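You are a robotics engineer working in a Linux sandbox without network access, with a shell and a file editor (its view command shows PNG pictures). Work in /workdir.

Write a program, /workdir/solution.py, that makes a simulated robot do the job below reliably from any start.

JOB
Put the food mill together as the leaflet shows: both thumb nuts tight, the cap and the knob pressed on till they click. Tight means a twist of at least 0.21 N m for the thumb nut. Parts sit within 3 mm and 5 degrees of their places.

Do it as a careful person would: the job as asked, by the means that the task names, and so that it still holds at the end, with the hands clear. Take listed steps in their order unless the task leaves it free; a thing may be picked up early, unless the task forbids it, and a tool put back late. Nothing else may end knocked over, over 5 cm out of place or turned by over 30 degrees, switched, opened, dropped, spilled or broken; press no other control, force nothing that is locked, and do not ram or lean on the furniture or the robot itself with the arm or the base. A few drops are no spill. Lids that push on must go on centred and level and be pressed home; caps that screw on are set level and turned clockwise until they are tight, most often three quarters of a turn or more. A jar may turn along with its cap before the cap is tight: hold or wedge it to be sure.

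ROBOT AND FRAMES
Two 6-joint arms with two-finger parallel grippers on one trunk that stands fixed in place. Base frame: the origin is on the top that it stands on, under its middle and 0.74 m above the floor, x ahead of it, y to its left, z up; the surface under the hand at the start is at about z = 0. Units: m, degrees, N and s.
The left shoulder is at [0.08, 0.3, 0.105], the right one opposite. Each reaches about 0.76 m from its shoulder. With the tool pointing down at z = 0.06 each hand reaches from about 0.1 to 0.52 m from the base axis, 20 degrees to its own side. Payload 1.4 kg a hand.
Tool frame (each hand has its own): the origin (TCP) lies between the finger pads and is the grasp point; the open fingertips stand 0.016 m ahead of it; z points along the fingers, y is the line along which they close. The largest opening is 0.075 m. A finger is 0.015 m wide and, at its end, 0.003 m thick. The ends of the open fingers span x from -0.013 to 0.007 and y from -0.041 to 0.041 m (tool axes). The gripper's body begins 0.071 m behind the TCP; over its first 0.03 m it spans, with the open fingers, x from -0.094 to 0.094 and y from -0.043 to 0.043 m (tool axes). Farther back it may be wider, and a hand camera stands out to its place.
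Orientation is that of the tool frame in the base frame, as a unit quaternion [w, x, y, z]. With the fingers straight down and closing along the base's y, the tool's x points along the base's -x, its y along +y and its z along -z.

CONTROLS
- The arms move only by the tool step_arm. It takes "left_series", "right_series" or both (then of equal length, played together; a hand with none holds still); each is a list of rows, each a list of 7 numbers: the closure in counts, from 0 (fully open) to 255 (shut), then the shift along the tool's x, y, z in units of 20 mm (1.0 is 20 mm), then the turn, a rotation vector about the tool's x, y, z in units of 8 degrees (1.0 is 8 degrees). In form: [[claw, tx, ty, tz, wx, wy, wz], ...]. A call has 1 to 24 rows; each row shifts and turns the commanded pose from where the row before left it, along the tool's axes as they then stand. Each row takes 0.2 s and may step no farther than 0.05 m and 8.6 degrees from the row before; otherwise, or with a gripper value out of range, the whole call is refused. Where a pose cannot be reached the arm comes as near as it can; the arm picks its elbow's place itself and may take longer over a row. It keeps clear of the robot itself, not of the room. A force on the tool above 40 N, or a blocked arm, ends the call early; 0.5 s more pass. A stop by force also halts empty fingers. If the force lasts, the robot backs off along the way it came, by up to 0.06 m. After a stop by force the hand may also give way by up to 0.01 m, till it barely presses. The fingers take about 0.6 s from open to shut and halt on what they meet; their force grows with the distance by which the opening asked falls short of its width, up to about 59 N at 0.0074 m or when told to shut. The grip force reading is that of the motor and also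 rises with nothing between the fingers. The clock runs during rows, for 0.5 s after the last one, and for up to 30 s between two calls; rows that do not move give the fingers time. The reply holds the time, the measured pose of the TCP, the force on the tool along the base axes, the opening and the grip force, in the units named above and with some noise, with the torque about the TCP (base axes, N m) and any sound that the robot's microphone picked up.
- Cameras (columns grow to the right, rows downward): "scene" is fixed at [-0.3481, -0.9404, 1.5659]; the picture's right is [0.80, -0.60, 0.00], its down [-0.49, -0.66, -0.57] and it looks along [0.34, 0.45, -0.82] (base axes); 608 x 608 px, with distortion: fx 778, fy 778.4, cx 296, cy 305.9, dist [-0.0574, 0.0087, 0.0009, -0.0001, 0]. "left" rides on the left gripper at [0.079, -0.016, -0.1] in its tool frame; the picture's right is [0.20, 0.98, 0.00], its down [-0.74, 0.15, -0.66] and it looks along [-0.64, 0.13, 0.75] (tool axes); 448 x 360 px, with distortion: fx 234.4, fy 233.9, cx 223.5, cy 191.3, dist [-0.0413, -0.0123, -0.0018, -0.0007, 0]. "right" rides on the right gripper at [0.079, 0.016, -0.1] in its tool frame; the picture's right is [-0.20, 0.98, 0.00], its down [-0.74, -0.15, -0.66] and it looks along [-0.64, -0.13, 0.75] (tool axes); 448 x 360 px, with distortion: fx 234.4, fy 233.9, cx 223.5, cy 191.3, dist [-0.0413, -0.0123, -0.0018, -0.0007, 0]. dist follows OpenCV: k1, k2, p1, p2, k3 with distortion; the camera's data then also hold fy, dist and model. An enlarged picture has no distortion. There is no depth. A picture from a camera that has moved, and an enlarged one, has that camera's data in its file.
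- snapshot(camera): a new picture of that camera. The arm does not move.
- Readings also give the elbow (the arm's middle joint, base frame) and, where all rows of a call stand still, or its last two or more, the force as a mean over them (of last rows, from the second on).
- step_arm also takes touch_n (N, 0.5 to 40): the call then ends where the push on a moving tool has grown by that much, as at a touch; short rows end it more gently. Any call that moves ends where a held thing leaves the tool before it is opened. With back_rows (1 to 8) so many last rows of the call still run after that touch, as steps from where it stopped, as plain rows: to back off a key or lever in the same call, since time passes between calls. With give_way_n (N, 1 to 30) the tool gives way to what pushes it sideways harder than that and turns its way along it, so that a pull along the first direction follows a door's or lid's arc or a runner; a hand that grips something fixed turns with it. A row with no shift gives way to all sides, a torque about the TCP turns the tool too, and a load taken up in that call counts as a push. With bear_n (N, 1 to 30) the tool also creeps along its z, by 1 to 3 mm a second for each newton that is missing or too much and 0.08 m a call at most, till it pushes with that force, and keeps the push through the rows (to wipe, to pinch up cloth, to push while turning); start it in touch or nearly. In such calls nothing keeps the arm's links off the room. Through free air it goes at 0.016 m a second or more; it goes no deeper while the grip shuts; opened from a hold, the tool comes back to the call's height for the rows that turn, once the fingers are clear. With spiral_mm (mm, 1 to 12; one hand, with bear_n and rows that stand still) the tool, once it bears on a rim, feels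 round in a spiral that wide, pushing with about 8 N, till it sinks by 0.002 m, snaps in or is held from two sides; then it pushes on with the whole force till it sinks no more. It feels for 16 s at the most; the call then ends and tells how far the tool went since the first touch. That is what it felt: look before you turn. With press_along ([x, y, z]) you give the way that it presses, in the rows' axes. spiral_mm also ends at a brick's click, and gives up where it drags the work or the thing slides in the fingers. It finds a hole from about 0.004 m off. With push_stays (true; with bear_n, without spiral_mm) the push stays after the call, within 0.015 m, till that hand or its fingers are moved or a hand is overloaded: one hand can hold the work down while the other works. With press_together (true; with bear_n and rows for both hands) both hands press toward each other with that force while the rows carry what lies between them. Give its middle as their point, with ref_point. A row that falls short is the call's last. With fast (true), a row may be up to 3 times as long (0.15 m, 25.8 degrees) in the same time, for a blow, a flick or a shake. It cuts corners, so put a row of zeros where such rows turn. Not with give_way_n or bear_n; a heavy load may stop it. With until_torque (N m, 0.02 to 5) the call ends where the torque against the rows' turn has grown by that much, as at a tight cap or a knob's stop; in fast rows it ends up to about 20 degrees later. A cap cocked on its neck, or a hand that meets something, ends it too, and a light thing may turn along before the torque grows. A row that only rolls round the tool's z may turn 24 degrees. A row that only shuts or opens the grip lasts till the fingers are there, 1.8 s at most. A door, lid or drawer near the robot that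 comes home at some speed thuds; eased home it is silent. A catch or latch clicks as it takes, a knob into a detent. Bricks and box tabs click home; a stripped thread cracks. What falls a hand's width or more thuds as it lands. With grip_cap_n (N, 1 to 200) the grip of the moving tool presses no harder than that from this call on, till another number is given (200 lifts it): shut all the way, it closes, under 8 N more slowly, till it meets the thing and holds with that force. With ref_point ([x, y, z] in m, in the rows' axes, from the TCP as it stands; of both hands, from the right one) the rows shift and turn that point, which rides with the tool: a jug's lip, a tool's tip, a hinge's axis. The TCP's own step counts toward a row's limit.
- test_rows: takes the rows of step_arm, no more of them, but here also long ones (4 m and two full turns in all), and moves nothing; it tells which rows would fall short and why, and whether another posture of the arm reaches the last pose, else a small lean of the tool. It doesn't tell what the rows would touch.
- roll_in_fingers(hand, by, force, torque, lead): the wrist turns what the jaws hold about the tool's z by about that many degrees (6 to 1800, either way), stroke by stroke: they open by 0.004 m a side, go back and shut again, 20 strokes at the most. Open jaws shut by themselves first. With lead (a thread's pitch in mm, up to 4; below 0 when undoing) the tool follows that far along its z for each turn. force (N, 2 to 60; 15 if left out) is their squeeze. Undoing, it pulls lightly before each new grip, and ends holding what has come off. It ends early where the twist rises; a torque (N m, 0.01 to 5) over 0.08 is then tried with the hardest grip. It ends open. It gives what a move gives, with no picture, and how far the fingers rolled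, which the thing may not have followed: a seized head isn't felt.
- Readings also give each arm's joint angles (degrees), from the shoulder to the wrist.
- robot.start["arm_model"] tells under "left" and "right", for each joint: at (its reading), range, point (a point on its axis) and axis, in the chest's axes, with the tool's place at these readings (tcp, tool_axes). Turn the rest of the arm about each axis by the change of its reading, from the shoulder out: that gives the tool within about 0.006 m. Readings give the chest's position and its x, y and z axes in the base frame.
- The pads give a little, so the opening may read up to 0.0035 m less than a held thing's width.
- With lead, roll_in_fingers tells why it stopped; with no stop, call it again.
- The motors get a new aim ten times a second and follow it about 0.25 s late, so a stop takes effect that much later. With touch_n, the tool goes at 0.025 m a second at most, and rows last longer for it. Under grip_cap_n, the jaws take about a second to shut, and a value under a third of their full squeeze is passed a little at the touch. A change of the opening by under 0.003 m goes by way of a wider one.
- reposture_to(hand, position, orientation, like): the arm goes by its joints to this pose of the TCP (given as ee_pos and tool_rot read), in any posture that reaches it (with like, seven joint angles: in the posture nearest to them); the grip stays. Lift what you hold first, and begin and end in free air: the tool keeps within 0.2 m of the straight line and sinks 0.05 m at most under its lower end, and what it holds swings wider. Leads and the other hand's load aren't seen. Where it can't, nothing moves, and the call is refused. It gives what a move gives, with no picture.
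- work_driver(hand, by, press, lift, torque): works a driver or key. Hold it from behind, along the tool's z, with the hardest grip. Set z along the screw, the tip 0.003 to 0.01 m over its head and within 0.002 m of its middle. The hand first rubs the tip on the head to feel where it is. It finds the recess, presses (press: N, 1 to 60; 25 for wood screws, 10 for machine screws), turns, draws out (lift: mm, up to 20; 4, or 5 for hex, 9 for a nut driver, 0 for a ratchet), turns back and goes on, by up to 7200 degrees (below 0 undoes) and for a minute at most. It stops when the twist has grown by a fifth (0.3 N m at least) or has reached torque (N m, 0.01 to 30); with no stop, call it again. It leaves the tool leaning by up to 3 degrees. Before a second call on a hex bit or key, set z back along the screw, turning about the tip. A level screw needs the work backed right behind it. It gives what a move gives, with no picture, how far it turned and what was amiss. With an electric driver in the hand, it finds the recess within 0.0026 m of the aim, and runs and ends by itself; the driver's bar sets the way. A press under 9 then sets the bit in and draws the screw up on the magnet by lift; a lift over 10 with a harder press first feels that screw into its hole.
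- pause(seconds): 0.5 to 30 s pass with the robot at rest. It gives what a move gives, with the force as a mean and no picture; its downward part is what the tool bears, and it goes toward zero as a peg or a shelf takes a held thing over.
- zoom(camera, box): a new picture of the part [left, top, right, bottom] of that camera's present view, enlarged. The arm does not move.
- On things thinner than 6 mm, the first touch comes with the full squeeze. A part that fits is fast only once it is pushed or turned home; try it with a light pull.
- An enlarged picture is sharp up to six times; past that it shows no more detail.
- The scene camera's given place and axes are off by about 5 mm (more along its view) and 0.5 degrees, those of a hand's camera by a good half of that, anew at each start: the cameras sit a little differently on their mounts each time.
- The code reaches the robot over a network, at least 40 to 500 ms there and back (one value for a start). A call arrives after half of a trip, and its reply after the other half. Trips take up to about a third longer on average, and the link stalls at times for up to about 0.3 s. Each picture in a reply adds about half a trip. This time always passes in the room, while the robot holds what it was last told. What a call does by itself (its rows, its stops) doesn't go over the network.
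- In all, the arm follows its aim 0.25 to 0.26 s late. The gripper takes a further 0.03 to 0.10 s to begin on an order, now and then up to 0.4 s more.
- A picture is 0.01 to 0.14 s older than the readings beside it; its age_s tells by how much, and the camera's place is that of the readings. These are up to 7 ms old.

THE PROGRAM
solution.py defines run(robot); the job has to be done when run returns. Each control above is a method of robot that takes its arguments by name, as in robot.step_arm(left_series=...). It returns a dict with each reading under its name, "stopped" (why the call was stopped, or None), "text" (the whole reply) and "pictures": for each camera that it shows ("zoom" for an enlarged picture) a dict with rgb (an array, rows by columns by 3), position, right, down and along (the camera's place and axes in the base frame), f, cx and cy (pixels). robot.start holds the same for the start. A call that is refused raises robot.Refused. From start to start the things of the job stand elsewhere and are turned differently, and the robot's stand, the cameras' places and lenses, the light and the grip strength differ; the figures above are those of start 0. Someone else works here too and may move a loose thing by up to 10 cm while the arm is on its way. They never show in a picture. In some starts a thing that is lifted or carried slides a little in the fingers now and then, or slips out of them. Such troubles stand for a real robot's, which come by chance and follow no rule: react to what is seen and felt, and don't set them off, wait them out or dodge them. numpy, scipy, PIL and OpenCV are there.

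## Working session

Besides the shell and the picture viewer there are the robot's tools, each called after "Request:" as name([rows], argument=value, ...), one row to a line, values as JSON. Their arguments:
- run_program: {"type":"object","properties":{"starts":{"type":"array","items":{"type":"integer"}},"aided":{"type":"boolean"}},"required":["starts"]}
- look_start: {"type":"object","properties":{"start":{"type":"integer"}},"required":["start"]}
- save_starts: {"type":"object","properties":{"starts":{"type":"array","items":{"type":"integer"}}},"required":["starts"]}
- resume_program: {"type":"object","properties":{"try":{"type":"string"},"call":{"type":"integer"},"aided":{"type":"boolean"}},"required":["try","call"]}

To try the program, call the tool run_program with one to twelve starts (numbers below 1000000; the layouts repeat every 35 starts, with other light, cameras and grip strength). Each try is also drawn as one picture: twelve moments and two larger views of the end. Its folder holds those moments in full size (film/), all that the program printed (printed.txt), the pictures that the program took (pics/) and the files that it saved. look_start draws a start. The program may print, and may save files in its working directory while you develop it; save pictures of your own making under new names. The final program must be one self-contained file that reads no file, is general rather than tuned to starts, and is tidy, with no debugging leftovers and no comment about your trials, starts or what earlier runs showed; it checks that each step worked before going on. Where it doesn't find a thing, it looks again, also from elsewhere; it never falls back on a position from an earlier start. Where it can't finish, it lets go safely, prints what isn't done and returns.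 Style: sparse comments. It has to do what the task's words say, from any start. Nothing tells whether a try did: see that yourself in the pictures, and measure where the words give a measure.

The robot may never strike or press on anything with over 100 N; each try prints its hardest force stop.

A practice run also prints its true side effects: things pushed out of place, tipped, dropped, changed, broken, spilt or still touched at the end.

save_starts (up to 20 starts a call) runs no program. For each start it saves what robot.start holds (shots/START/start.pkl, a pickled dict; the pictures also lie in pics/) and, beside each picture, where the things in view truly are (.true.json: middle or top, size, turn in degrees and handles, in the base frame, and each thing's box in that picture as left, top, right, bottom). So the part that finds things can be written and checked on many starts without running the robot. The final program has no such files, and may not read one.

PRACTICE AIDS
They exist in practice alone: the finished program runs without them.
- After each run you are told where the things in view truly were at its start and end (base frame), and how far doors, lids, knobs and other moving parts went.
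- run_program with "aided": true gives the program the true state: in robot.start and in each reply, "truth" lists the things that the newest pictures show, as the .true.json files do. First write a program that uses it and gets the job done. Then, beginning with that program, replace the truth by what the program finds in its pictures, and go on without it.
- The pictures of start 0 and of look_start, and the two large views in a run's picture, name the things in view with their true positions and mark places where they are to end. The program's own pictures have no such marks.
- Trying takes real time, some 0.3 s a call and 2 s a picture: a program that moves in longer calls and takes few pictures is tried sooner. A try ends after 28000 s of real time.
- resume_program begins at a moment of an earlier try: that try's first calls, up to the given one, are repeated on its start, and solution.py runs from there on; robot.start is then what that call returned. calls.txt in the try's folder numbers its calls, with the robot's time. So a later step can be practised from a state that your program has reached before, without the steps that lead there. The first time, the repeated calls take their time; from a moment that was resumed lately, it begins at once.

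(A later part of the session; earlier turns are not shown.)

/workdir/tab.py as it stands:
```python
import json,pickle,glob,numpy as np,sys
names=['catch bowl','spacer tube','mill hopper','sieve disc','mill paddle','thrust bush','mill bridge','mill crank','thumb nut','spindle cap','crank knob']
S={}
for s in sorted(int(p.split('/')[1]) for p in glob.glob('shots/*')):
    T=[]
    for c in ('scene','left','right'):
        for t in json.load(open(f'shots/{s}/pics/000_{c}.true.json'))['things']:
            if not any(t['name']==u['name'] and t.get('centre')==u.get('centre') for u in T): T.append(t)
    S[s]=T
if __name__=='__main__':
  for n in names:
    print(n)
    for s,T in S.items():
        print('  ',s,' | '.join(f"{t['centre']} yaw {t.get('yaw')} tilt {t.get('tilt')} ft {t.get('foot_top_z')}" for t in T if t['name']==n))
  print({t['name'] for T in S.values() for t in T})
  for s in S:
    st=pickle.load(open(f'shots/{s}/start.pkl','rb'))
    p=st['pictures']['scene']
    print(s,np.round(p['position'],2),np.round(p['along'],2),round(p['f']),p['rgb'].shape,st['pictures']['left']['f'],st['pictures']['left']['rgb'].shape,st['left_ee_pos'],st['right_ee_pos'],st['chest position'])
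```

```bash
cd /workdir && cat src/85_hands.py src/90_job.py
```

```text
# ---------------------------------------------------------------- picking up and putting down

def travel_time(arm, q):
    return abs((q - arm.q) * [1.5, 1, 1, 1, 1, 0.7]).max(-1)


class Hands(Survey):
    """Takes parts up and puts them down."""

    def __init__(self, robot):
        super().__init__(robot)
        self.mounted, self.close = [], []

    def close_ups(self, point, radius):
        """Whole and enlarged views of a place, from two sides."""
        wholes, zooms = [], []
        for arm in sorted(self.arms, key=lambda arm: abs(norm((point - arm.base)[:2]) - 0.15)):
            if len(zooms) < 2 and arm not in self.loads and self.park(self.other(arm)):
                space = self.space(arm)
                q, cameras = self.outlooks(arm, space, point, 0.15 + radius, 0.34 + radius, radius + 0.02)
                rays = cameras[:, :3, 3] - point
                costs = travel_time(arm, q) + 5 * norm(rays, axis=1) + 2 * abs(angle(rays, UP) - 40 * DEG)
                for _ in range(min(len(q), 5)):
                    crowded = sum(6 * np.maximum(40 * DEG - angle(rays, v.T[:3, 3] - point), 0) for v in zooms)
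                    k = (costs + crowded).argmin()
                    costs[k] += 100
                    if len(zooms) < 2 and self.go(arm, q[k], space):
                        wholes.append(self.tint(self.snap(arm)))
                        zooms += [self.tint(view) for view in [self.zoom(arm, point, radius + 0.025)] if view]
        return wholes, zooms

    def inspect(self, part):
        """Measures the part from close by; False if it isn't there."""
        wholes, self.close = self.close_ups(part.middle, part.mesh.radius)
        others, found, likeness = self.standing([part]), None, 0.0
        for view in self.close:
            view.unknown = view.flags
        if self.close:
            poses = [part.T]
            if part not in self.mounted:
                small = part.mesh.radius < 0.04
                attitudes = np.vstack([way[3] for way in LOOKS[part.kind][1]]) if small else pose(part.T[:3, :3], [0, 0, 0])[None]
                poses += [T for _, T in self.guesses(part.kind, attitudes, part.middle[:2], self.close)]
            found, likeness = self.recognise(part.kind, poses, self.close, others)
            log('inspect', part.kind, float(likeness), found.middle, (found.middle - part.middle) / MM, float(angle(found.T[:3, 2], UP) / DEG))  # DEV
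            keep_fit(self.close, [found], others, 'inspect')  # DEV
        self.carve(wholes)
        if likeness > 0.5:
            part.T = found.T
        return likeness > 0.5, wholes

    def locate(self, kind, choose):
        """A loose part of this kind, freshly measured. choose picks among several."""
        place, views = None, []
        for effort in range(5):
            spare = [b for b in self.parts if b.kind == kind and b not in self.mounted]
            if spare:
                part = min(spare, key=choose)
                there, wholes = self.inspect(part)
                if there:
                    return part
                self.parts.remove(part)
                place, views = part.middle, views + wholes
            spots = self.spots()
            nearby = place is not None and effort < 2
            spots = spots[norm(spots[:, :2] - place[:2], axis=1) < 0.14] if nearby else spots
            self.ceiling = 0.07
            for arm in self.arms:
                if len(spots) and norm(spots - arm.base, axis=1).min() < 0.35 and self.park(self.other(arm)):
                    views += self.tour(arm, spots, 4 if nearby else 9, [v.T for v in views])
            self.take_stock(views, place if nearby else None)
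            self.ceiling = 0.0
        raise Trouble(f'the {kind} is not to be found')

    def resting_places(self, part, space):
        """Poses in which the part stands free on level ground, the handiest first."""
        points = part.mesh.points
        base = norm(points[points[:, 2] < 2 * MM, :2] - part.mesh.middle[:2], axis=1).max()
        free = (space.heights < self.floor + MM) & ((self.unseen < self.floor + MM) | self.shadow([part]))
        room = sum(cv2.distanceTransform(np.uint8(free & (abs(self.floor - z) < MM)), cv2.DIST_L2, 5) * CELL
                   for z in (0, BOARD_TOP * MM))
        fits = np.argwhere(room[::5, ::5] > min(base, 0.05) + 0.014) * 5
        spots = np.c_[CORNER + CELL * fits, self.floor[tuple(fits.T)]]
        reach = np.array([norm(spots[:, :2] - arm.base[:2], axis=1) for arm in self.arms])
        costs = (abs(reach - 0.3).sum(0) + 0.4 * norm(spots - part.middle, axis=1) + (reach.min(0) < 0.17)
                 - 4 * np.minimum(room[tuple(fits.T)] - base, 0.04))
        chosen = []
        for spot in spots[np.argsort(costs)]:
            if len(chosen) < 8 and all(norm(spot - other) > 0.06 for other in chosen):
                chosen.append(spot)
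        yaws = {24: ROUND[:1], 48: ROUND[:1], 2: ROUND[:12:2], 1: ROUND[::3]}[len(GRIPS[part.kind].turns)]
        rests = each(shift(np.reshape(chosen, (-1, 3))), yaws @ shift(-part.mesh.middle * [1, 1, 0]))
        return rests[space.over(rests, part.mesh.dots(7 * MM), 6 * MM) > -MM]

    def plan(self, part, seat, scatter):
        """Arm, equivalent pose and grasp to take the part with, where it goes next, and whether that is its seat."""
        kind, grip, starts, small = part.kind, GRIPS[part.kind], holds(part), part.mesh.radius < 0.032
        self.squeeze = None
        spaces = [Space(self.heights([part]), arm, self.other(arm), self.other(arm).parked) for arm in self.arms]
        takes = np.array([rate(space, kind, starts, self.clearance(part), 12) for space in spaces]) + grip.costs
        if takes.min() > 8 or scatter > 1:
            self.squeeze = part.middle
            bold = [Space(self.heights([part]), arm, self.other(arm), self.other(arm).parked) for arm in self.arms]
            takes = np.array([rate(b, kind, starts, self.clearance(part), 12, s) for b, s in zip(bold, spaces)]) + grip.costs
        takes += scatter * rng.random(takes.shape)
        gives = np.array([rate(space, kind, each(seat.frame(), seat.turns), seat.travel, seat.lean) for space in spaces])
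        gives += grip.seat_costs + seat.costs()[:, None]

        def cheapest(gives):
            total = takes.min(1) + gives.min(1)
            a, n = np.unravel_index(total.argmin(), total.shape)
            return total[a, n], self.arms[a], starts[takes[a, :, n].argmin()], grip.grasps[n], gives[a, :, n].argmin()

        best, arm, start, grasp, k = cheapest(gives)
        plan = arm, start, grasp, seat.turns[k], True
        log('direct', kind, float(best), arm.name, float(takes.min()), float(gives.min()))  # DEV
        tips = [0] + [9, -9, 18, -18] * bool(small) + [90, -90] * bool(small and part.T[2, 2] < -0.3)
        for rest in self.resting_places(part, spaces[0]) if best > 12 and np.isfinite(takes.min()) else []:
            rests = each(rest, grip.turns[:24])
            onward = (np.array([rate(space, kind, rests).min(0) for space in spaces]) + grip.costs + gives.min(1)).min()
            extra = np.tile([onward + abs(tip) / 6 if abs(tip) < 45 else 30 for tip in tips], len(rests))
            if np.isfinite(extra).any():
                drops = each(rests, turn(1, np.multiply(tips, DEG)))
                drops = rise(rest[2, 3] - move(drops, part.mesh.points)[..., 2].min(1)) @ drops
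                cost, arm, start, grasp, k = cheapest(np.array([rate(s, kind, drops) for s in spaces]) + extra[:, None])
                if 0.6 * cost + 5 < best:
                    best, plan = 0.6 * cost + 5, (arm, start, grasp, drops[k], False)
                if best < 0.6 * takes.min() + 12:
                    break
        log('plan', kind, float(best), plan[0].name, plan[4], 'pitch', float(angle(plan[2][:3, 2], -UP) / DEG), plan[2][:3, 3], self.squeeze)  # DEV
        if not np.isfinite(best):
            raise Trouble(f'there is no way to grasp the {kind}')
        return plan

    def clearance(self, part):
        """How far the part has to be raised before it can be moved sideways."""
        on_stack = norm((part.middle - self.foot.middle)[:2]) < 0.13 and part.middle[2] > 0.045
        low = move(part.T, part.mesh.points)[:, 2].min() + (0.056 if part.kind == 'hopper' else 0)
        return max(0.03, (0.17 - low) * on_stack)

    def follow(self, arm, tools, pivots=None, hinge=None, pace=0.3, **options):
        """Goes through these tool poses, leaning outward where the arm has to."""
        hinges = None if hinge is None else np.tile(hinge, (len(tools), 1))
        q, _ = arm.lean(tools, tools[:, :3, 3] if pivots is None else pivots, 30, hinges)
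        if np.isnan(q).any():
            raise Trouble('a pose is out of reach')
        return arm.glide(q, pace, **options)

    def back_off(self, arm, distance=0.045):
        self.follow(arm, arm.tool() @ rise(-np.linspace(0, distance, 6)[1:]), pace=0.4)

    def lift(self, arm, height):
        self.follow(arm, rise(np.linspace(0, height, 9)[1:]) @ arm.tool(), pace=0.35)

    def opening(self, arm, part, tool):
        """As wide as there is room to open the fingers around the part."""
        grip, space = GRIPS[part.kind], self.space(arm, [part])
        for width in np.linspace(grip.opening, grip.width + 7 * MM, 4):
            if space.over(rise(2 * MM)[None] @ tool, arm.hand(width).dots(9 * MM), 2 * MM)[0] > 0:
                break
        return width

    def take_away(self, part):
        """Notes that the ground is bare where the part lay, but for the stands that some lie on."""
        under = self.shadow([part])
        self.unseen[under] = np.minimum(self.unseen, self.floor + 0.01 * (part.kind in ('bridge', 'crank')))[under]
        self.parts.remove(part)

    def pick(self, arm, part, grasp):
        grip, others = GRIPS[part.kind], self.standing([part])
        self.park(self.other(arm))
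        arm.grip(self.opening(arm, part, part.T @ grasp))
        above = part.T @ grasp @ rise(-0.045)
        if not self.go(arm, arm.lean(above[None], above[None, :3, 3], 22)[0][0]):
            raise Trouble(f'there is no free way to the {part.kind}')
        big = part.mesh.radius > 0.06
        view = self.tint(self.snap(arm) if big else self.zoom(arm, part.middle, part.mesh.radius + 0.02) or self.snap(arm))
        shifts = lattice(5 * MM, MM)
        score = support([Outline(view, part, others)], np.eye(4)[None], shifts, 1.3 * MM)[0] * (1 - 20 * norm(shifts, axis=1))
        before, close = part.T, [copy.copy(v) for v in self.close]
        for member in [part] + close:
            member.T = shift(shifts[score.argmax()]) @ member.T
        freedoms = [loose([part], part.middle, [2, 2, 0.8], 1.5)] + [loose([v], v.T[:3, 3], 1, 0.25) for v in close]
        align([(v, part) for v in close + [view]], freedoms, (2.5, 1.2), others, count=120)
        likeness = self.likeness(part, [view], others)
        log('pregrasp', part.kind, float(likeness), (part.T - before)[:3, 3] / MM)  # DEV
        keep_fit([view], [part], others, 'pregrasp')  # DEV
        if likeness < 0.35:
            raise Trouble(f'the {part.kind} is no longer where it was')
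        tool = part.T @ grasp
        if self.space(arm).from_robot(arm.solve(tool)[None])[0] < 0.045 and not arm.allows(np.linspace(arm.q, arm.solve(tool), 4)[1:]):
            raise Trouble(f'the arm cannot get at the {part.kind} this way')
        self.follow(arm, tool @ rise(-np.linspace(0.035, 0.008, 4)))
        arm.settle(tool @ rise(-0.008), sideways=1.5 * MM, height=3 * MM, tries=1)
        error = arm.settle(tool, sideways=1.0 * MM, height=0.9 * MM, tries=3)
        log('at grasp', (arm.tool() - tool)[:3, 3] / MM, arm.force)  # DEV
        if norm((arm.tool() - tool)[:3, 3]) > 4 * MM or error > 4 * MM:
            self.back_off(arm)
            raise Trouble(f'the fingers are blocked at the {part.kind}')
        arm.grip(0)
        log('gripped', arm.width / MM, (arm.tool() - tool)[:3, 3] / MM)  # DEV
        if not -5 * MM < arm.width - grip.width < 3 * MM:
            arm.grip(self.opening(arm, part, tool))
            self.back_off(arm)
            raise Trouble(f'the fingers missed the {part.kind}')
        height = self.clearance(part)
        self.take_away(part)
        self.loads[arm] = Body(part.mesh, inv(arm.tool()) @ part.T, part.kind)
        self.lift(arm, height)
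        self.measure(arm, self.held(arm))

    def held(self, arm):
        load = self.loads[arm]
        return Body(load.mesh, arm.tool() @ load.T, load.kind)

    def let_go(self, arm):
        """Opens the fingers and draws them back; gives the part."""
        part = self.held(arm)
        arm.grip(self.opening(arm, part, arm.tool()))
        del self.loads[arm]
        self.parts.append(part)
        self.back_off(arm)
        return part

    def measure(self, arm, part, seat=None):
        """Fits the part, and the stack if a seat is given, to enlarged pictures from the cameras that see them."""
        stack, tool, holding = [self.foot] + self.mounted if seat else [], arm.tool(), arm in self.loads
        marks, radius = (seat.marks(), seat.sight) if seat else ([part.middle], part.mesh.radius + 0.02)
        groups = []
        for eye in (arm, self.other(arm), None) if seat else (arm,):
            views = [self.zoom(eye, mark, radius) for mark in marks if seat or radius < 0.075]
            views = [view for view in views if view]
            groups.append(views + [self.snap(arm)] if eye is arm and (not views or part.mesh.radius > 0.06) else views)
        others, views = self.standing([part]) + [part], sum(groups, [])
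        for group in filter(None, groups if seat else []):
            own = group is groups[0]
            shifts = lattice(6 * MM, 0.75 * MM) @ (np.eye(3) if own else group[0].T[:3, :3].T)
            score = support([Outline(v, b, others, 90) for v in group for b in stack], np.eye(4)[None], shifts, MM)[0]
            step = shifts[(score * (1 - 25 * norm(shifts, axis=1))).argmax()]
            for member in stack + [part] * (not holding) if own else group:
                member.T = shift(step if own else -step) @ member.T
        pivot, axes = (tool[:3, 3], tool[:3, :3]) if holding else (part.T[:3, 3], np.eye(3))
        slips = degrees(-21, 22, 3) if holding and part.mesh.radius < 0.06 else degrees(-8, 8.1, 1) if holding else np.zeros(1)
        motions = np.array([spin(slip * axes[:, 1], pivot) for slip in slips])
        shifts = lattice(7 * MM, MM, [-MM, 0, MM] if holding else np.arange(-2, 9) * MM) @ axes[:, [0, 2, 1] if holding else [0, 1, 2]].T
        score = support([Outline(v, part, others, 90) for v in views], motions, shifts, 1.3 * MM)
        m, k = np.unravel_index((score * (1 - 20 * norm(shifts, axis=1) - 0.3 * abs(slips)[:, None])).argmax(), score.shape)
        before, part.T = part.T, shift(shifts[k]) @ motions[m] @ part.T
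        thin = GRIPS[part.kind].width < 5 * MM
        freedoms = [loose([part], pivot, *(([2, 1 + thin, 2], [1 + 2 * thin, 3, 1 + 2 * thin]) if holding else (2, 2)), axes)]
        freedoms += [loose(group, group[0].T[:3, 3], 1.5, 0.3) for group in groups[1:] if group]
        if seat:
            freedoms.append(loose(stack, np.mean(marks, 0), [2, 2, 1], [0.15, 0.15, 1]))
            if seat.host() is not self.foot:
                freedoms.append(loose([seat.host()], seat.host().T[:3, 3], [0.5, 0.5, 0.3], [1, 1, 6]))
        outlines = align([(v, b) for v in views for b in stack + [part]], freedoms, (3, 1.8, 1), others, count=150)
        fit, backdrop = (agreement([o for o in outlines if (o.body is part) == wanted]) for wanted in (True, False))
        log('measure', part.kind, [len(g) for g in groups], float(fit), float(backdrop), 'moved', (part.T - before)[:3, 3] / MM, rotvec(inv(tool) @ part.T @ inv(before) @ tool) / DEG, 'foot', self.foot.T[:3, 3])  # DEV
        keep_fit(views, stack + [part], others, 'measure')  # DEV
        if holding:
            if fit < 0.33 or arm.width < GRIPS[part.kind].width - 6 * MM:
                raise Trouble(f'the {part.kind} has slipped')
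            self.loads[arm].T = inv(tool) @ part.T
        return fit

    def put_down(self, arm, goal):
        load = self.loads[arm]
        above = rise(0.03) @ goal @ inv(load.T)
        if not self.go(arm, arm.lean(above[None], above[None, :3, 3], 20)[0][0]):
            raise Trouble(f'there is no free way to put the {load.kind} down')
        self.measure(arm, self.held(arm))
        self.follow(arm, rise(np.linspace(0.02, 0.005, 3)) @ goal @ inv(load.T))
        arm.settle(goal @ inv(load.T), sideways=3 * MM, height=MM, tries=3)
        self.let_go(arm)


# ---------------------------------------------------------------- the job

class Seat:
    """Where a part goes (mm): its place on the host, how far it slides on, how high over the seat it is clear of all."""

    def __init__(self, job, kind, host, x, z, travel, clear, sight):
        self.job, self.kind, self.host_kind, self.place = job, kind, host, shift([x * MM, 0, z * MM])
        self.travel, self.clear, self.sight = travel * MM, clear * MM, sight * MM
        self.turns = {'hopper': HALVES, 'bridge': HALVES, 'paddle': QUARTERS, 'crank': QUARTERS}.get(kind, ROUND)
        self.lean = 2 if kind == 'nut' else 8
        xs = [-ROD_X, ROD_X] if kind in ('hopper', 'bridge') else [0]
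        self.mouths = np.array([[x, 0, 56 * (kind == 'hopper')] for x in xs]) * MM

    def host(self):
        return next(b for b in [self.job.foot] + self.job.mounted if b.kind == self.host_kind)

    def frame(self):
        return self.host().T @ self.place

    def marks(self):
        return move(self.frame() @ rise(self.travel), self.mouths)

    def costs(self):
        """The crank is best set along the bridge, which then bears it when the knob is pressed on."""
        return 3.0 * (self.kind == 'crank') * abs(each(self.frame(), self.turns)[:, :3, 0] @ self.job.foot.T[:3, 1])


# In the leaflet's order.
STEPS = [('tube', 'foot', -ROD_X, 28, 126, 140, 55), ('tube', 'foot', ROD_X, 28, 126, 140, 55),
         ('bowl', 'foot', 0, 28, 10, 32, 125), ('hopper', 'foot', 0, 67, 31, 46, 55),
         ('sieve', 'hopper', 0, 3.3, 12, 70, 95), ('paddle', 'sieve', 0, 2, 21, 68, 95),
         ('bush', 'paddle', 0, 25.5, 61.5, 74, 55), ('bridge', 'foot', 0, 126, 33, 45, 55),
         ('nut', 'foot', -ROD_X, 136, 18, 32, 45), ('nut', 'foot', ROD_X, 136, 18, 32, 45),
         ('crank', 'paddle', 0, 65, 22, 34, 75), ('cap', 'paddle', 0, 76.2, 10.8, 26, 45),
         ('knob', 'crank', 62.4, 10.9, 20, 33, 50)]


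class Job(Hands):
    def watch(self, arm, seat):
        """Brings this arm's camera to where it has the seat in view, from another side than the working hand's."""
        worker, marks = self.other(arm), seat.marks()
        point = marks.mean(0) + UP * max(0.12 - marks[0, 2], 0) * (seat.kind != 'bowl')
        space = Space(stamp(self.heights(), [self.held(worker)]), arm, worker)
        q, cameras = self.outlooks(arm, space, point, 0.24, 0.62, 0.13)
        rays, own = cameras[:, :3, 3] - point, (worker.tool() @ worker.lens)[:3, 3] - point
        slope = 45 if seat.kind in ('sieve', 'paddle', 'bowl') else 68
        costs = (4 * norm(rays, axis=1) + 2 * abs(angle(rays, UP) - slope * DEG) - np.sin(angle(rays, own))
                 + 40 * np.maximum(0.07 - space.from_robot(q), 0) + 0.4 * travel_time(arm, q))
        order = np.argsort(costs)[:30]
        blocked = [1 - np.mean([self.open_to(cameras[k], mark, 0.015, arm) for mark in marks]) for k in order]
        any(self.go(arm, q[k], space) for k in order[np.argsort(costs[order] + 3 * np.array(blocked))][:4])

    def course(self, arm, seat, twist, heights):
        """The postures in which the held part is at these heights over its seat."""
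        poses = seat.frame() @ rise(np.atleast_1d(heights)) @ twist
        hinges = poses[:, :3, 0] if seat.kind == 'bridge' else None
        q, _ = arm.lean(poses @ inv(self.loads[arm].T), move(poses, seat.mouths.mean(0)), 25, hinges)
        if np.isnan(q).any():
            raise Trouble(f'the seat of the {seat.kind} is out of reach')
        return q

    def offset(self, seat, part):
        """How far the part's holes are beside their axes at most, and how high they are over the seat."""
        P = move(inv(seat.frame()) @ part.T, seat.mouths)
        return min(norm((P - seat.mouths * way)[:, :2], axis=1).max() for way in (1, -1)), (P - seat.mouths)[:, 2]

    def slide(self, arm, seat, twist, height, pace=0.12, **options):
        now = self.offset(seat, self.held(arm))[1].mean()
        heights = np.linspace(now, height, int(abs(now - height) / (4 * MM)) + 2)[1:]
        arm.glide(self.course(arm, seat, twist, heights), pace, **options)
        return self.offset(seat, self.held(arm))[1].max()

    def line_up(self, arm, seat, twist):
        """Brings the held part just over its guide."""
        for attempt in range(4):
            self.measure(arm, self.held(arm), seat)
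            beside, heights = self.offset(seat, self.held(arm))
            log('line up', beside / MM, (heights - seat.travel) / MM)  # DEV
            if beside < (0.6 + 0.15 * attempt) * MM and heights.min() > seat.travel and heights.max() < seat.travel + 5 * MM:
                return
            tool = arm.tool(self.course(arm, seat, twist, seat.travel + 3 * MM)[0])
            error = arm.settle(tool, move(self.loads[arm].T, seat.mouths), 0.5 * MM)
            log('settled', error / MM)  # DEV
            if attempt and beside < 1.5 * MM and error < 0.8 * MM:
                return

    def insert(self, arm, seat, twist):
        if not self.go(arm, self.course(arm, seat, twist, seat.clear)[0]):
            raise Trouble(f'there is no free way to the seat of the {seat.kind}')
        self.watch(self.other(arm), seat)
        self.measure(arm, self.held(arm), seat)
        self.slide(arm, seat, twist, seat.travel + 4 * MM, 0.25)
        checkpoint(self, 'hover_' + seat.kind, arm, seat, twist)  # DEV
        self.lower(arm, seat, twist)

    def lower(self, arm, seat, twist):
        for attempt in range(5):
            self.line_up(arm, seat, twist)
            height = self.slide(arm, seat, twist, seat.travel - 7 * MM, 0.08)
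            log('entered', (height - seat.travel) / MM, self.offset(seat, self.held(arm))[0] / MM, arm.force)  # DEV
            while height < seat.travel - 3.5 * MM:
                goal = max(height - 0.03, -2 * MM)
                height = self.slide(arm, seat, twist, goal, 0.15)
                log('slid', goal / MM, height / MM, self.offset(seat, self.held(arm))[0] / MM, arm.force)  # DEV
                if height < 1.5 * MM:
                    return
                if height > goal + 4 * MM or goal < 0:
                    break
            self.measure(arm, self.held(arm), seat)
            log('blocked', self.offset(seat, self.held(arm)))  # DEV
            self.slide(arm, seat, twist, seat.travel + 4 * MM, 0.2)
        raise Trouble(f'the {seat.kind} does not go on')

    def seated(self, arm, seat, part):
        fit = self.measure(arm, part, seat)
        beside, heights = self.offset(seat, part)
        tilt = angle(part.T[:3, 2], self.foot.T[:3, 2])
        log('seated?', seat.kind, float(fit), beside / MM, heights / MM, float(tilt / DEG))  # DEV
        return fit > 0.4 and beside < 2.5 * MM and abs(heights).max() < 2.5 * MM and tilt < 4.5 * DEG

    def mount(self, seat):
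        for attempt in range(8):
            part = self.locate(seat.kind, lambda b: norm(b.middle - seat.frame()[:3, 3]))
            arm, part.T, grasp, goal, final = self.plan(part, seat, attempt / 2)
            self.pick(arm, part, grasp)
            if not final:
                self.put_down(arm, goal)
                continue
            self.insert(arm, seat, goal)
            part = self.let_go(arm)
            if self.seated(arm, seat, part):
                self.mounted.append(part)
                return
            raise Trouble('not seated')
```

```bash
cd /workdir && cat dev/hooks.py dev/run_a.py build.py dev/tl.py /tmp/ed.py; ls runs; ls runs/012_start4 | head -40
```

```text
import pickle, time, sys, glob
from PIL import Image
np.set_printoptions(precision=3, suppress=True, linewidth=190)
LOG = [None]; NOW = [0.0, 0]
def log(*a):
    s = ' '.join(f'{x:.3f}' if isinstance(x, float) else str(x) for x in a)
    if LOG[0]: print(f'{NOW[0]:6.1f} #{NOW[1]} c{time.process_time():.0f}', s, file=LOG[0], flush=True)
    else: print(s)
def draw(view, bodies, scale=1, others=()):
    im = cv2.resize(view.rgb, None, fx=scale, fy=scale, interpolation=cv2.INTER_CUBIC)
    for b in bodies:
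        o = Outline(view, b, others, 900)
        for u in np.round((o.u + 0.5) * scale - 0.5).astype(int): im[u[1], u[0]] = (0, 255, 255)
    return im
def sheet(ims, cols, out, scale=1):
    h, w = max(i.shape[0] for i in ims), max(i.shape[1] for i in ims)
    ims = [np.pad(i, ((0, h - i.shape[0]), (0, w - i.shape[1]), (0, 0))) for i in ims]; ims += [ims[0] * 0] * (-len(ims) % cols)
    a = np.vstack([np.hstack(ims[i:i + cols]) for i in range(0, len(ims), cols)])
    Image.fromarray(cv2.resize(a, None, fx=scale, fy=scale, interpolation=cv2.INTER_AREA)).save(out)
class Fake:
    def __init__(s, start): s.start = start
VIEWS = []
def keep_view(v): v.n = NOW[1]
class Tape:
    """Records every reply, so that a try can be replayed offline."""
    def __init__(s, robot):
        s.r, s.start, s.Refused = robot, robot.start, robot.Refused
        s.f = open('tape.pkl', 'wb'); pickle.dump(dict(robot.start), s.f); LOG[0] = open('log.txt', 'w')
    def __getattr__(s, name):
        def call(**a):
            NOW[1] += 1
            try: r = getattr(s.r, name)(**a)
            except s.r.Refused as e:
                pickle.dump((name, a, str(e)), s.f); log('REFUSED', name, str(e)); raise
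            d = dict(r); d['pictures'] = {k: {x: y for x, y in p.items() if x != 'rgb'} for k, p in r.get('pictures', {}).items()}
            pickle.dump((name, a, d), s.f); s.f.flush(); NOW[0] = r.get('time_s', NOW[0])
            if r.get('stopped'): log('stopped:', r['stopped'])
            return r
        return call
class Replay:
    class Refused(Exception): pass
    def __init__(s, run, strict=True):
        s.dir = f'/workdir/runs/{run}'; f = open(s.dir + '/tape.pkl', 'rb'); s.start = pickle.load(f); s.calls = []; s.strict = strict; NOW[1] = 0
        while True:
            try: s.calls.append(pickle.load(f))
            except Exception: break
    def reply(s, k):
        name, a, d = s.calls[k - 1]
        if isinstance(d, str): raise s.Refused(d)
        files = [f for f in sorted(glob.glob(f'{s.dir}/pics/*.png'), key=lambda f: int(f.split('/')[-1].split('_')[0])) if '/000_' not in f]
        n = sum(len(c[2]['pictures']) for c in s.calls[:k - 1] if not isinstance(c[2], str))
        d = dict(d); d['pictures'] = {c: dict(p, rgb=np.array(Image.open(files[n]).convert('RGB'))) for c, p in d['pictures'].items()}
        return d
    def __getattr__(s, name):
        def call(**a):
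            NOW[1] += 1
            if NOW[1] > len(s.calls) or s.calls[NOW[1] - 1][0] != name: raise EOFError(f'tape ends or diverges at {NOW[1]}')
            r = s.reply(NOW[1]); NOW[0] = r.get('time_s', NOW[0]); return r
        return call
def load_views(run):
    """All pictures of a taped try as views of a fresh Sight."""
    R = Replay(run); S = Survey(R); V = []
    for k, (name, a, d) in enumerate(R.calls):
        if isinstance(d, str): continue
        if name in ('snapshot', 'zoom'):
            NOW[1] = k; V.append(S.snap({x.name: x for x in S.arms}.get(a['camera']), a.get('box')))
        else: S.report(d)
    return S, V, R
KINDS = dict(zip(['catch bowl','spacer tube','mill hopper','sieve disc','mill paddle','thrust bush','mill bridge','mill crank','thumb nut','spindle cap','crank knob'], 'bowl tube hopper sieve paddle bush bridge crank nut cap knob'.split()))
def truth(s):
    import json
    T = []
    for c in ('scene', 'left', 'right'):
        for t in json.load(open(f'/workdir/shots/{s}/pics/000_{c}.true.json'))['things']:
            if t['name'] in KINDS and not any(t['name'] == u['name'] and t['centre'] == u['centre'] for u in T): T.append(dict(t, kind=KINDS[t['name']]))
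    return T
def dump(S, name, *extra):
    r = S.robot; S.robot = None; S.pools = {}
    for a in S.arms: a.robot = None
    pickle.dump((S, *extra), open(name, 'wb')); S.robot = r
    for a in S.arms: a.robot = r
def heights_picture(S):
    h = stamp(S.clutter, S.standing()); im = cv2.applyColorMap(np.uint8(np.clip(np.sqrt(h / 0.2), 0, 1) * 255), cv2.COLORMAP_TURBO)[..., ::-1]
    return np.ascontiguousarray(im[160:560, 50:950][::-1, ::-1])
def flags_picture(v):
    im = v.rgb // 3
    for f, c in ((FOREIGN, (90, 90, 160)), (GROUND, (0, 90, 0)), (DARK, (0, 0, 0)), (PALE, (255, 255, 255)), (RED, (255, 0, 0)), (TAN, (255, 200, 0))): im[v.flags & f > 0] = c
    return im
def keep_fit(views, bodies, others, name):
    if LOG[0] and views:
        os.makedirs('fits', exist_ok=True)
        sheet([draw(v, bodies, 1, others) for v in views], 3, f'fits/{NOW[1]:04d}_{name}_{bodies[-1].kind}.jpg')
def checkpoint(S, name, *extra):
    if LOG[0]:
        close, S.close = S.close, []; hands = [a.hands for a in S.arms]
        for a in S.arms: a.hands = {}
        pools = S.pools; dump(S, f'cp_{NOW[1] + BASE[0]:04d}_{name}.pkl', *extra); S.close = close; S.pools = pools
        for a, h in zip(S.arms, hands): a.hands = h
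BASE = [0]
def restore(robot, pattern):
    f = sorted(glob.glob('/workdir/runs/' + pattern))[-1]; S, *extra = pickle.load(open(f, 'rb')); BASE[0] = int(f.split('cp_')[1][:4])
    S.robot = robot
    for a in S.arms: a.robot = robot
    for b in S.parts + list(S.loads.values()): b.mesh = SHAPES[b.kind]
    S.first = getattr(S, 'first', None)
    return (S, *extra)
def run(robot):
    robot = Tape(robot)
    try:
        S = Job(robot); S.get_bearings()
        log('parts', *[f'{b.kind}{b.middle}' for b in S.parts])
        for k, step in enumerate(STEPS[:8]):
            checkpoint(S, f'step{k}'); log('=== step', k, step[0]); S.mount(Seat(S, *step))
        checkpoint(S, f'step{k+1}')
    except Exception:
        import traceback; log(traceback.format_exc()); print('FAILED')
import sys,glob,re
dev='final' not in sys.argv
extra=[a for a in sys.argv[1:] if a.endswith('.py')]
s=''.join(open(f).read() for f in sorted(glob.glob('/workdir/src/*.py')))
if dev:
    s="import os,sys\nos.environ['OPENBLAS_NUM_THREADS']='1'\nif __name__!='mill':\n    __name__='mill'; _m=type(sys)('mill'); _g=globals()\n    def _get(n):\n        if n in _g: return _g[n]\n        raise AttributeError(n)\n    _m.__getattr__=_get; sys.modules['mill']=_m\n"+s+'\n\n'+open('/workdir/dev/hooks.py').read()
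    open('/workdir/dev/mill.py','w').write(s)
    s+=''.join('\n'+open(f).read() for f in extra)
else: s=''.join(l for l in s.splitlines(True) if not l.rstrip().endswith('# DEV'))
if 'lib' not in sys.argv: open('/workdir/solution.py','w').write(s)
compile(s,'solution.py','exec'); print(len(s.splitlines()),'lines')
import sys; sys.path.insert(0,'/workdir/dev')
from mill import *
R=Replay(sys.argv[1]); a,b=int(sys.argv[2]),int(sys.argv[3]); t=0; out=[]
for k,(n,ar,d) in enumerate(R.calls,1):
    if isinstance(d,str): continue
    dt=d.get('time_s',t)-t; t+=dt
    if a<=k<=b:
        h=[x for x in ('left','right') if x+'_series' in ar]
        out.append(f"{k}:{n[:4]}{h[0][0]+str(len(ar[h[0]+'_series'])) if h else ''} {dt:.1f}"+(f"/{d['wall']:.1f}" if 'wall' in d else ''))
print(' | '.join(out))

def sub(p,*pairs):
    p='/workdir/src/'+p; s=open(p).read()
    for a,b in pairs:
        assert a in s,(p,a); s=s.replace(a,b)
    open(p,'w').write(s)
def cut(p,a,b,new):
    p='/workdir/src/'+p; s=open(p).read(); i=s.index(a); j=s.index(b,i) if b else len(s); open(p,'w').write(s[:i]+new+s[j:])
002_start0
003_start0
004_start0
004_start1
004_start14
004_start4
005_start3
005_start4
006_start3
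007_start3
007_start4
008_start3
008_start4
009_start0
009_start1
009_start12
009_start13
009_start15
009_start18
009_start19
009_start3
009_start4
009_start7
009_start8
009_start9
010_start1
010_start13
010_start15
010_start18
010_start19
010_start2
010_start4
010_start5
010_start6
010_start8
010_start9
011_start1
012_start1
012_start4
calls.txt
cp_0097_step0.pkl
cp_0123_hover_tube.pkl
cp_0140_step1.pkl
cp_0172_hover_tube.pkl
film
film.png
fits
log.txt
pics
printed.txt
solution.py
tape.pkl
```

View /workdir/runs/012_start4/film.png

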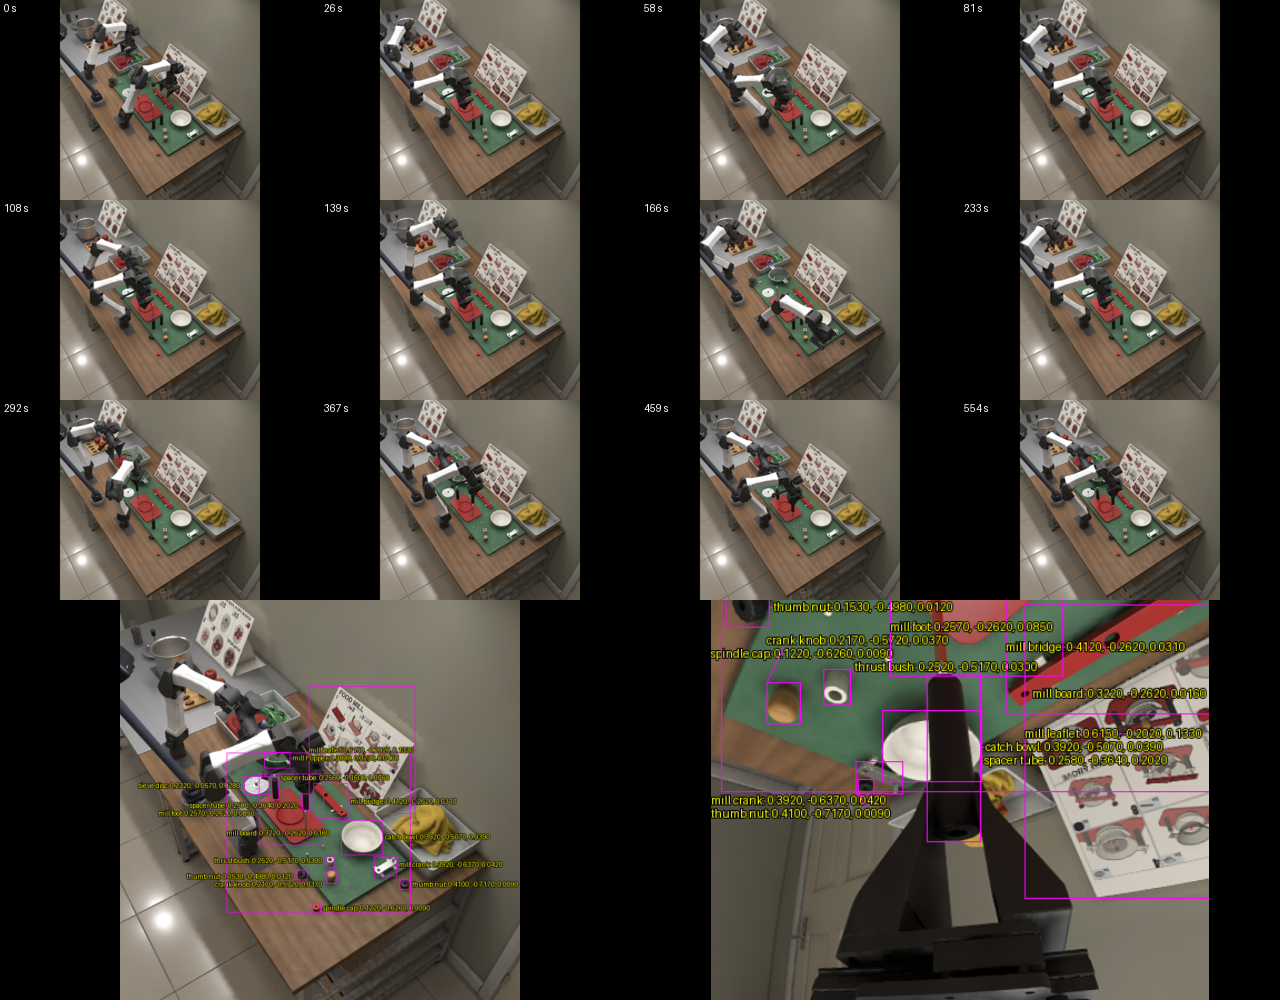

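```bash
cd /workdir && grep -v "blot\|cal " runs/012_start4/log.txt | cut -c1-200 | head -70; ls /workdir /tmp/*.py; python3 tab.py 2>/dev/null | head -5 | cut -c1-600
```

```text
  42.9 #25 c3 lens left [ 0.253 -2.936  6.737] 0.459
  73.4 #40 c4 lens right [-1.132  1.806  2.694] 0.588
  80.0 #43 c5 foot 1.165 [ 0.256 -0.264] [ -0.  -0. -90.]
 202.5 #97 c67 parts bowl[ 0.392 -0.509  0.041] bridge[ 0.413 -0.265  0.03 ] hopper[0.384 0.021 0.042] sieve[ 0.231 -0.06   0.03 ] paddle[0.188 0.108 0.058] tube[ 0.207 -0.45   0.064] tube[ 0.272 -0.4
 202.5 #97 c67 === step 0 tube
 242.6 #106 c68 inspect tube 0.879 [ 0.272 -0.45   0.064] [-0.672 -0.191 -0.163] 0.719
 242.6 #106 c69 direct tube 1.960 right 0.696 1.022
 242.6 #106 c69 plan tube 1.960 right True pitch 22.500 [-0.002  0.     0.066] None
 250.7 #109 c69 pregrasp tube 0.757 [1.409 0.475 0.099]
 259.4 #113 c69 at grasp [-0.478  0.058 -1.347] [-1.4  0.9 -1. ]
 260.9 #114 c69 gripped 20.700 [-0.476 -0.14  -1.347]
 263.3 #116 c69 measure tube [1] 0.926 0.000 moved [-0.371 -1.14   0.495] [-0.124  0.688  0.077] foot [ 0.256 -0.264  0.   ]
 274.3 #122 c70 measure tube [1, 1, 1] 0.930 0.866 moved [-0.628  0.962 -0.712] [ 0.034 -1.004 -0.06 ] foot [ 0.256 -0.263 -0.001]
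 279.2 #126 c71 measure tube [1, 1, 1] 0.877 0.882 moved [-0.251 -0.409  0.075] [-0.097  0.001 -0.1  ] foot [ 0.257 -0.263 -0.002]
 279.2 #126 c71 line up 1.943 [3.398]
 283.2 #127 c71 settled 0.427
 283.2 #130 c72 measure tube [1, 1, 1] 0.895 0.863 moved [ 0.413  0.88  -0.47 ] [-0.047 -0.027  0.026] foot [ 0.256 -0.262 -0.002]
 283.2 #130 c72 line up 0.740 [2.3]
 288.6 #131 c72 entered -7.378 1.192 [1.4 1.5 0.9]
 292.2 #132 c72 slid 88.622 88.427 0.781 [1.  1.8 2.5]
 295.6 #133 c72 slid 58.427 58.236 0.648 [1.1 1.1 1.5]
 298.9 #134 c72 slid 28.236 28.931 0.379 [1.  1.2 1. ]
 302.1 #135 c72 slid -1.069 1.324 0.648 [0.2 0.1 2.6]
 306.4 #140 c72 measure tube [1, 1, 1] 0.891 0.804 moved [-0.994 -0.198  0.59 ] [ 0.409 -0.413  1.163] foot [ 0.257 -0.263 -0.   ]
 306.4 #140 c72 seated? tube 0.891 0.251 [0.816] 0.393
 306.4 #140 c73 === step 1 tube
 328.3 #151 c73 inspect tube 0.876 [ 0.206 -0.452  0.065] [-1.072 -1.568  0.612] 0.902
 328.3 #151 c74 direct tube 2.421 right 0.671 1.270
 328.3 #151 c74 plan tube 2.421 right True pitch 22.500 [-0.002  0.     0.08 ] None
 337.8 #155 c75 pregrasp tube 0.789 [1.138 1.268 0.071]
 348.2 #161 c75 at grasp [ 0.775 -1.213  0.789] [-0.1 -1.4  1. ]
 349.8 #162 c75 gripped 20.200 [ 1.282 -1.614  1.063]
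 352.2 #164 c75 measure tube [1] 0.962 0.000 moved [0.609 0.632 0.465] [-0.512 -0.213  0.18 ] foot [ 0.257 -0.263 -0.   ]
 366.7 #171 c76 measure tube [1, 1, 1] 0.962 0.818 moved [-0.667  0.354  0.337] [-0.057  0.466 -0.061] foot [ 0.257 -0.263 -0.001]
 371.9 #175 c77 measure tube [1, 1, 1] 0.940 0.830 moved [-0.125  0.081 -1.476] [-0.098  0.069 -0.085] foot [ 0.257 -0.265 -0.001]
 371.9 #175 c77 line up 3.005 [2.984]
 381.7 #180 c77 settled 0.516
 381.7 #183 c77 measure tube [1, 1, 1] 0.933 0.844 moved [ 0.628 -0.369  1.105] [ 0.248 -0.058  0.057] foot [ 0.257 -0.265 -0.001]
 381.7 #183 c77 line up 0.788 [4.661]
 388.4 #186 c77 settled 0.630
 391.4 #187 c77 entered -7.504 1.085 [1.5 0.6 1.3]
 395.0 #188 c77 slid 88.496 88.813 1.129 [ 1.2 -1.1  1.4]
 398.4 #189 c77 slid 58.813 59.215 1.006 [ 0.9 -1.5  2.2]
 401.8 #190 c77 slid 29.215 29.520 1.112 [ 1.5 -0.8  1. ]
 404.9 #191 c77 slid -0.480 1.803 1.155 [0.4 0.6 4.4]
 404.9 #192 c77 measure tube [1, 0, 0] 0.880 0.922 moved [-1.289  0.655 -0.395] [-0.341  1.725  0.144] foot [ 0.259 -0.265 -0.001]
 404.9 #192 c77 blocked (np.float64(0.003521031250843411), array([0.002]))
 413.7 #197 c78 measure tube [1, 1, 1] 0.908 0.830 moved [ 0.572 -0.735  0.198] [ 0.199 -1.14  -0.097] foot [ 0.258 -0.264 -0.001]
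 413.7 #197 c78 line up 2.735 [3.037]
 421.9 #201 c78 settled 0.733
 421.9 #204 c79 measure tube [1, 1, 1] 0.935 0.868 moved [-0.206  0.36   0.466] [ 0.106  0.022 -0.078] foot [ 0.257 -0.264 -0.001]
 421.9 #204 c79 line up 0.696 [3.842]
 427.6 #205 c79 entered 1.128 2.265 [-1.5  0.   8.4]
 427.6 #208 c79 measure tube [1, 1, 1] 0.947 0.833 moved [-0.032 -0.237 -0.494] [ 0.027 -0.064  0.039] foot [ 0.258 -0.264 -0.002]
 427.6 #208 c80 blocked (np.float64(0.0023886487395971085), array([0.127]))
 432.5 #212 c80 measure tube [1, 1, 1] 0.933 0.836 moved [0.711 0.101 0.202] [-0.009  0.079  0.059] foot [ 0.257 -0.265 -0.001]
 432.5 #212 c80 line up 1.610 [2.859]
 438.2 #214 c80 settled 0.544
 438.2 #217 c81 measure tube [1, 1, 1] 0.931 0.828 moved [-0.731 -0.217 -0.019] [0.077 0.03  0.   ] foot [ 0.257 -0.265 -0.001]
 438.2 #217 c81 line up 1.039 [2.94]
 449.2 #223 c81 settled 0.469
 452.1 #224 c81 entered -7.564 1.156 [ 0.8 -0.1  1.4]
 455.7 #225 c81 slid 88.436 88.251 0.880 [ 2.5 -0.6  1.1]
 459.1 #226 c81 slid 58.251 58.058 0.940 [ 1.6 -0.6  2.1]
 462.4 #227 c81 slid 28.058 27.970 0.815 [ 1.5 -1.1  1.5]
 465.6 #228 c81 slid -2.000 1.932 1.234 [ 0.8 -0.4  5.3]
 465.6 #229 c81 measure tube [1, 0, 0] 0.856 0.865 moved [-0.756  0.617 -0.376] [-0.319  1.345  0.13 ] foot [ 0.258 -0.265 -0.001]
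 465.6 #229 c81 blocked (np.float64(0.0024310640140385096), array([0.001]))
 474.4 #234 c82 measure tube [1, 1, 1] 0.928 0.820 moved [ 0.97  -0.406  0.393] [ 0.308 -1.319 -0.146] foot [ 0.258 -0.265 -0.001]
 474.4 #234 c82 line up 1.643 [3.737]
/tmp/a.py
/tmp/b.py
/tmp/c.py
/tmp/d.py
/tmp/e.py
/tmp/ed.py
/tmp/f.py
/tmp/fr.py
/tmp/fr2.py
/tmp/g.py
/tmp/h.py
/tmp/p.py
/tmp/t.py
/tmp/tri.py

/workdir:
build.py
dev
mont.py
pics
runs
shots
solution.py
src
start0
t1.py
t2.py
tab.py
catch bowl
   0 [0.392, -0.307, 0.039] yaw -90.0 tilt 0 ft [0.016, 0.062]
   1 [0.392, -0.207, 0.039] yaw -90.0 tilt 0 ft [0.016, 0.062]
   2 [0.392, -0.207, 0.039] yaw -90.0 tilt 0 ft [0.016, 0.062]
   3 [0.392, -0.507, 0.039] yaw -90.0 tilt 0 ft [0.016, 0.062]
```

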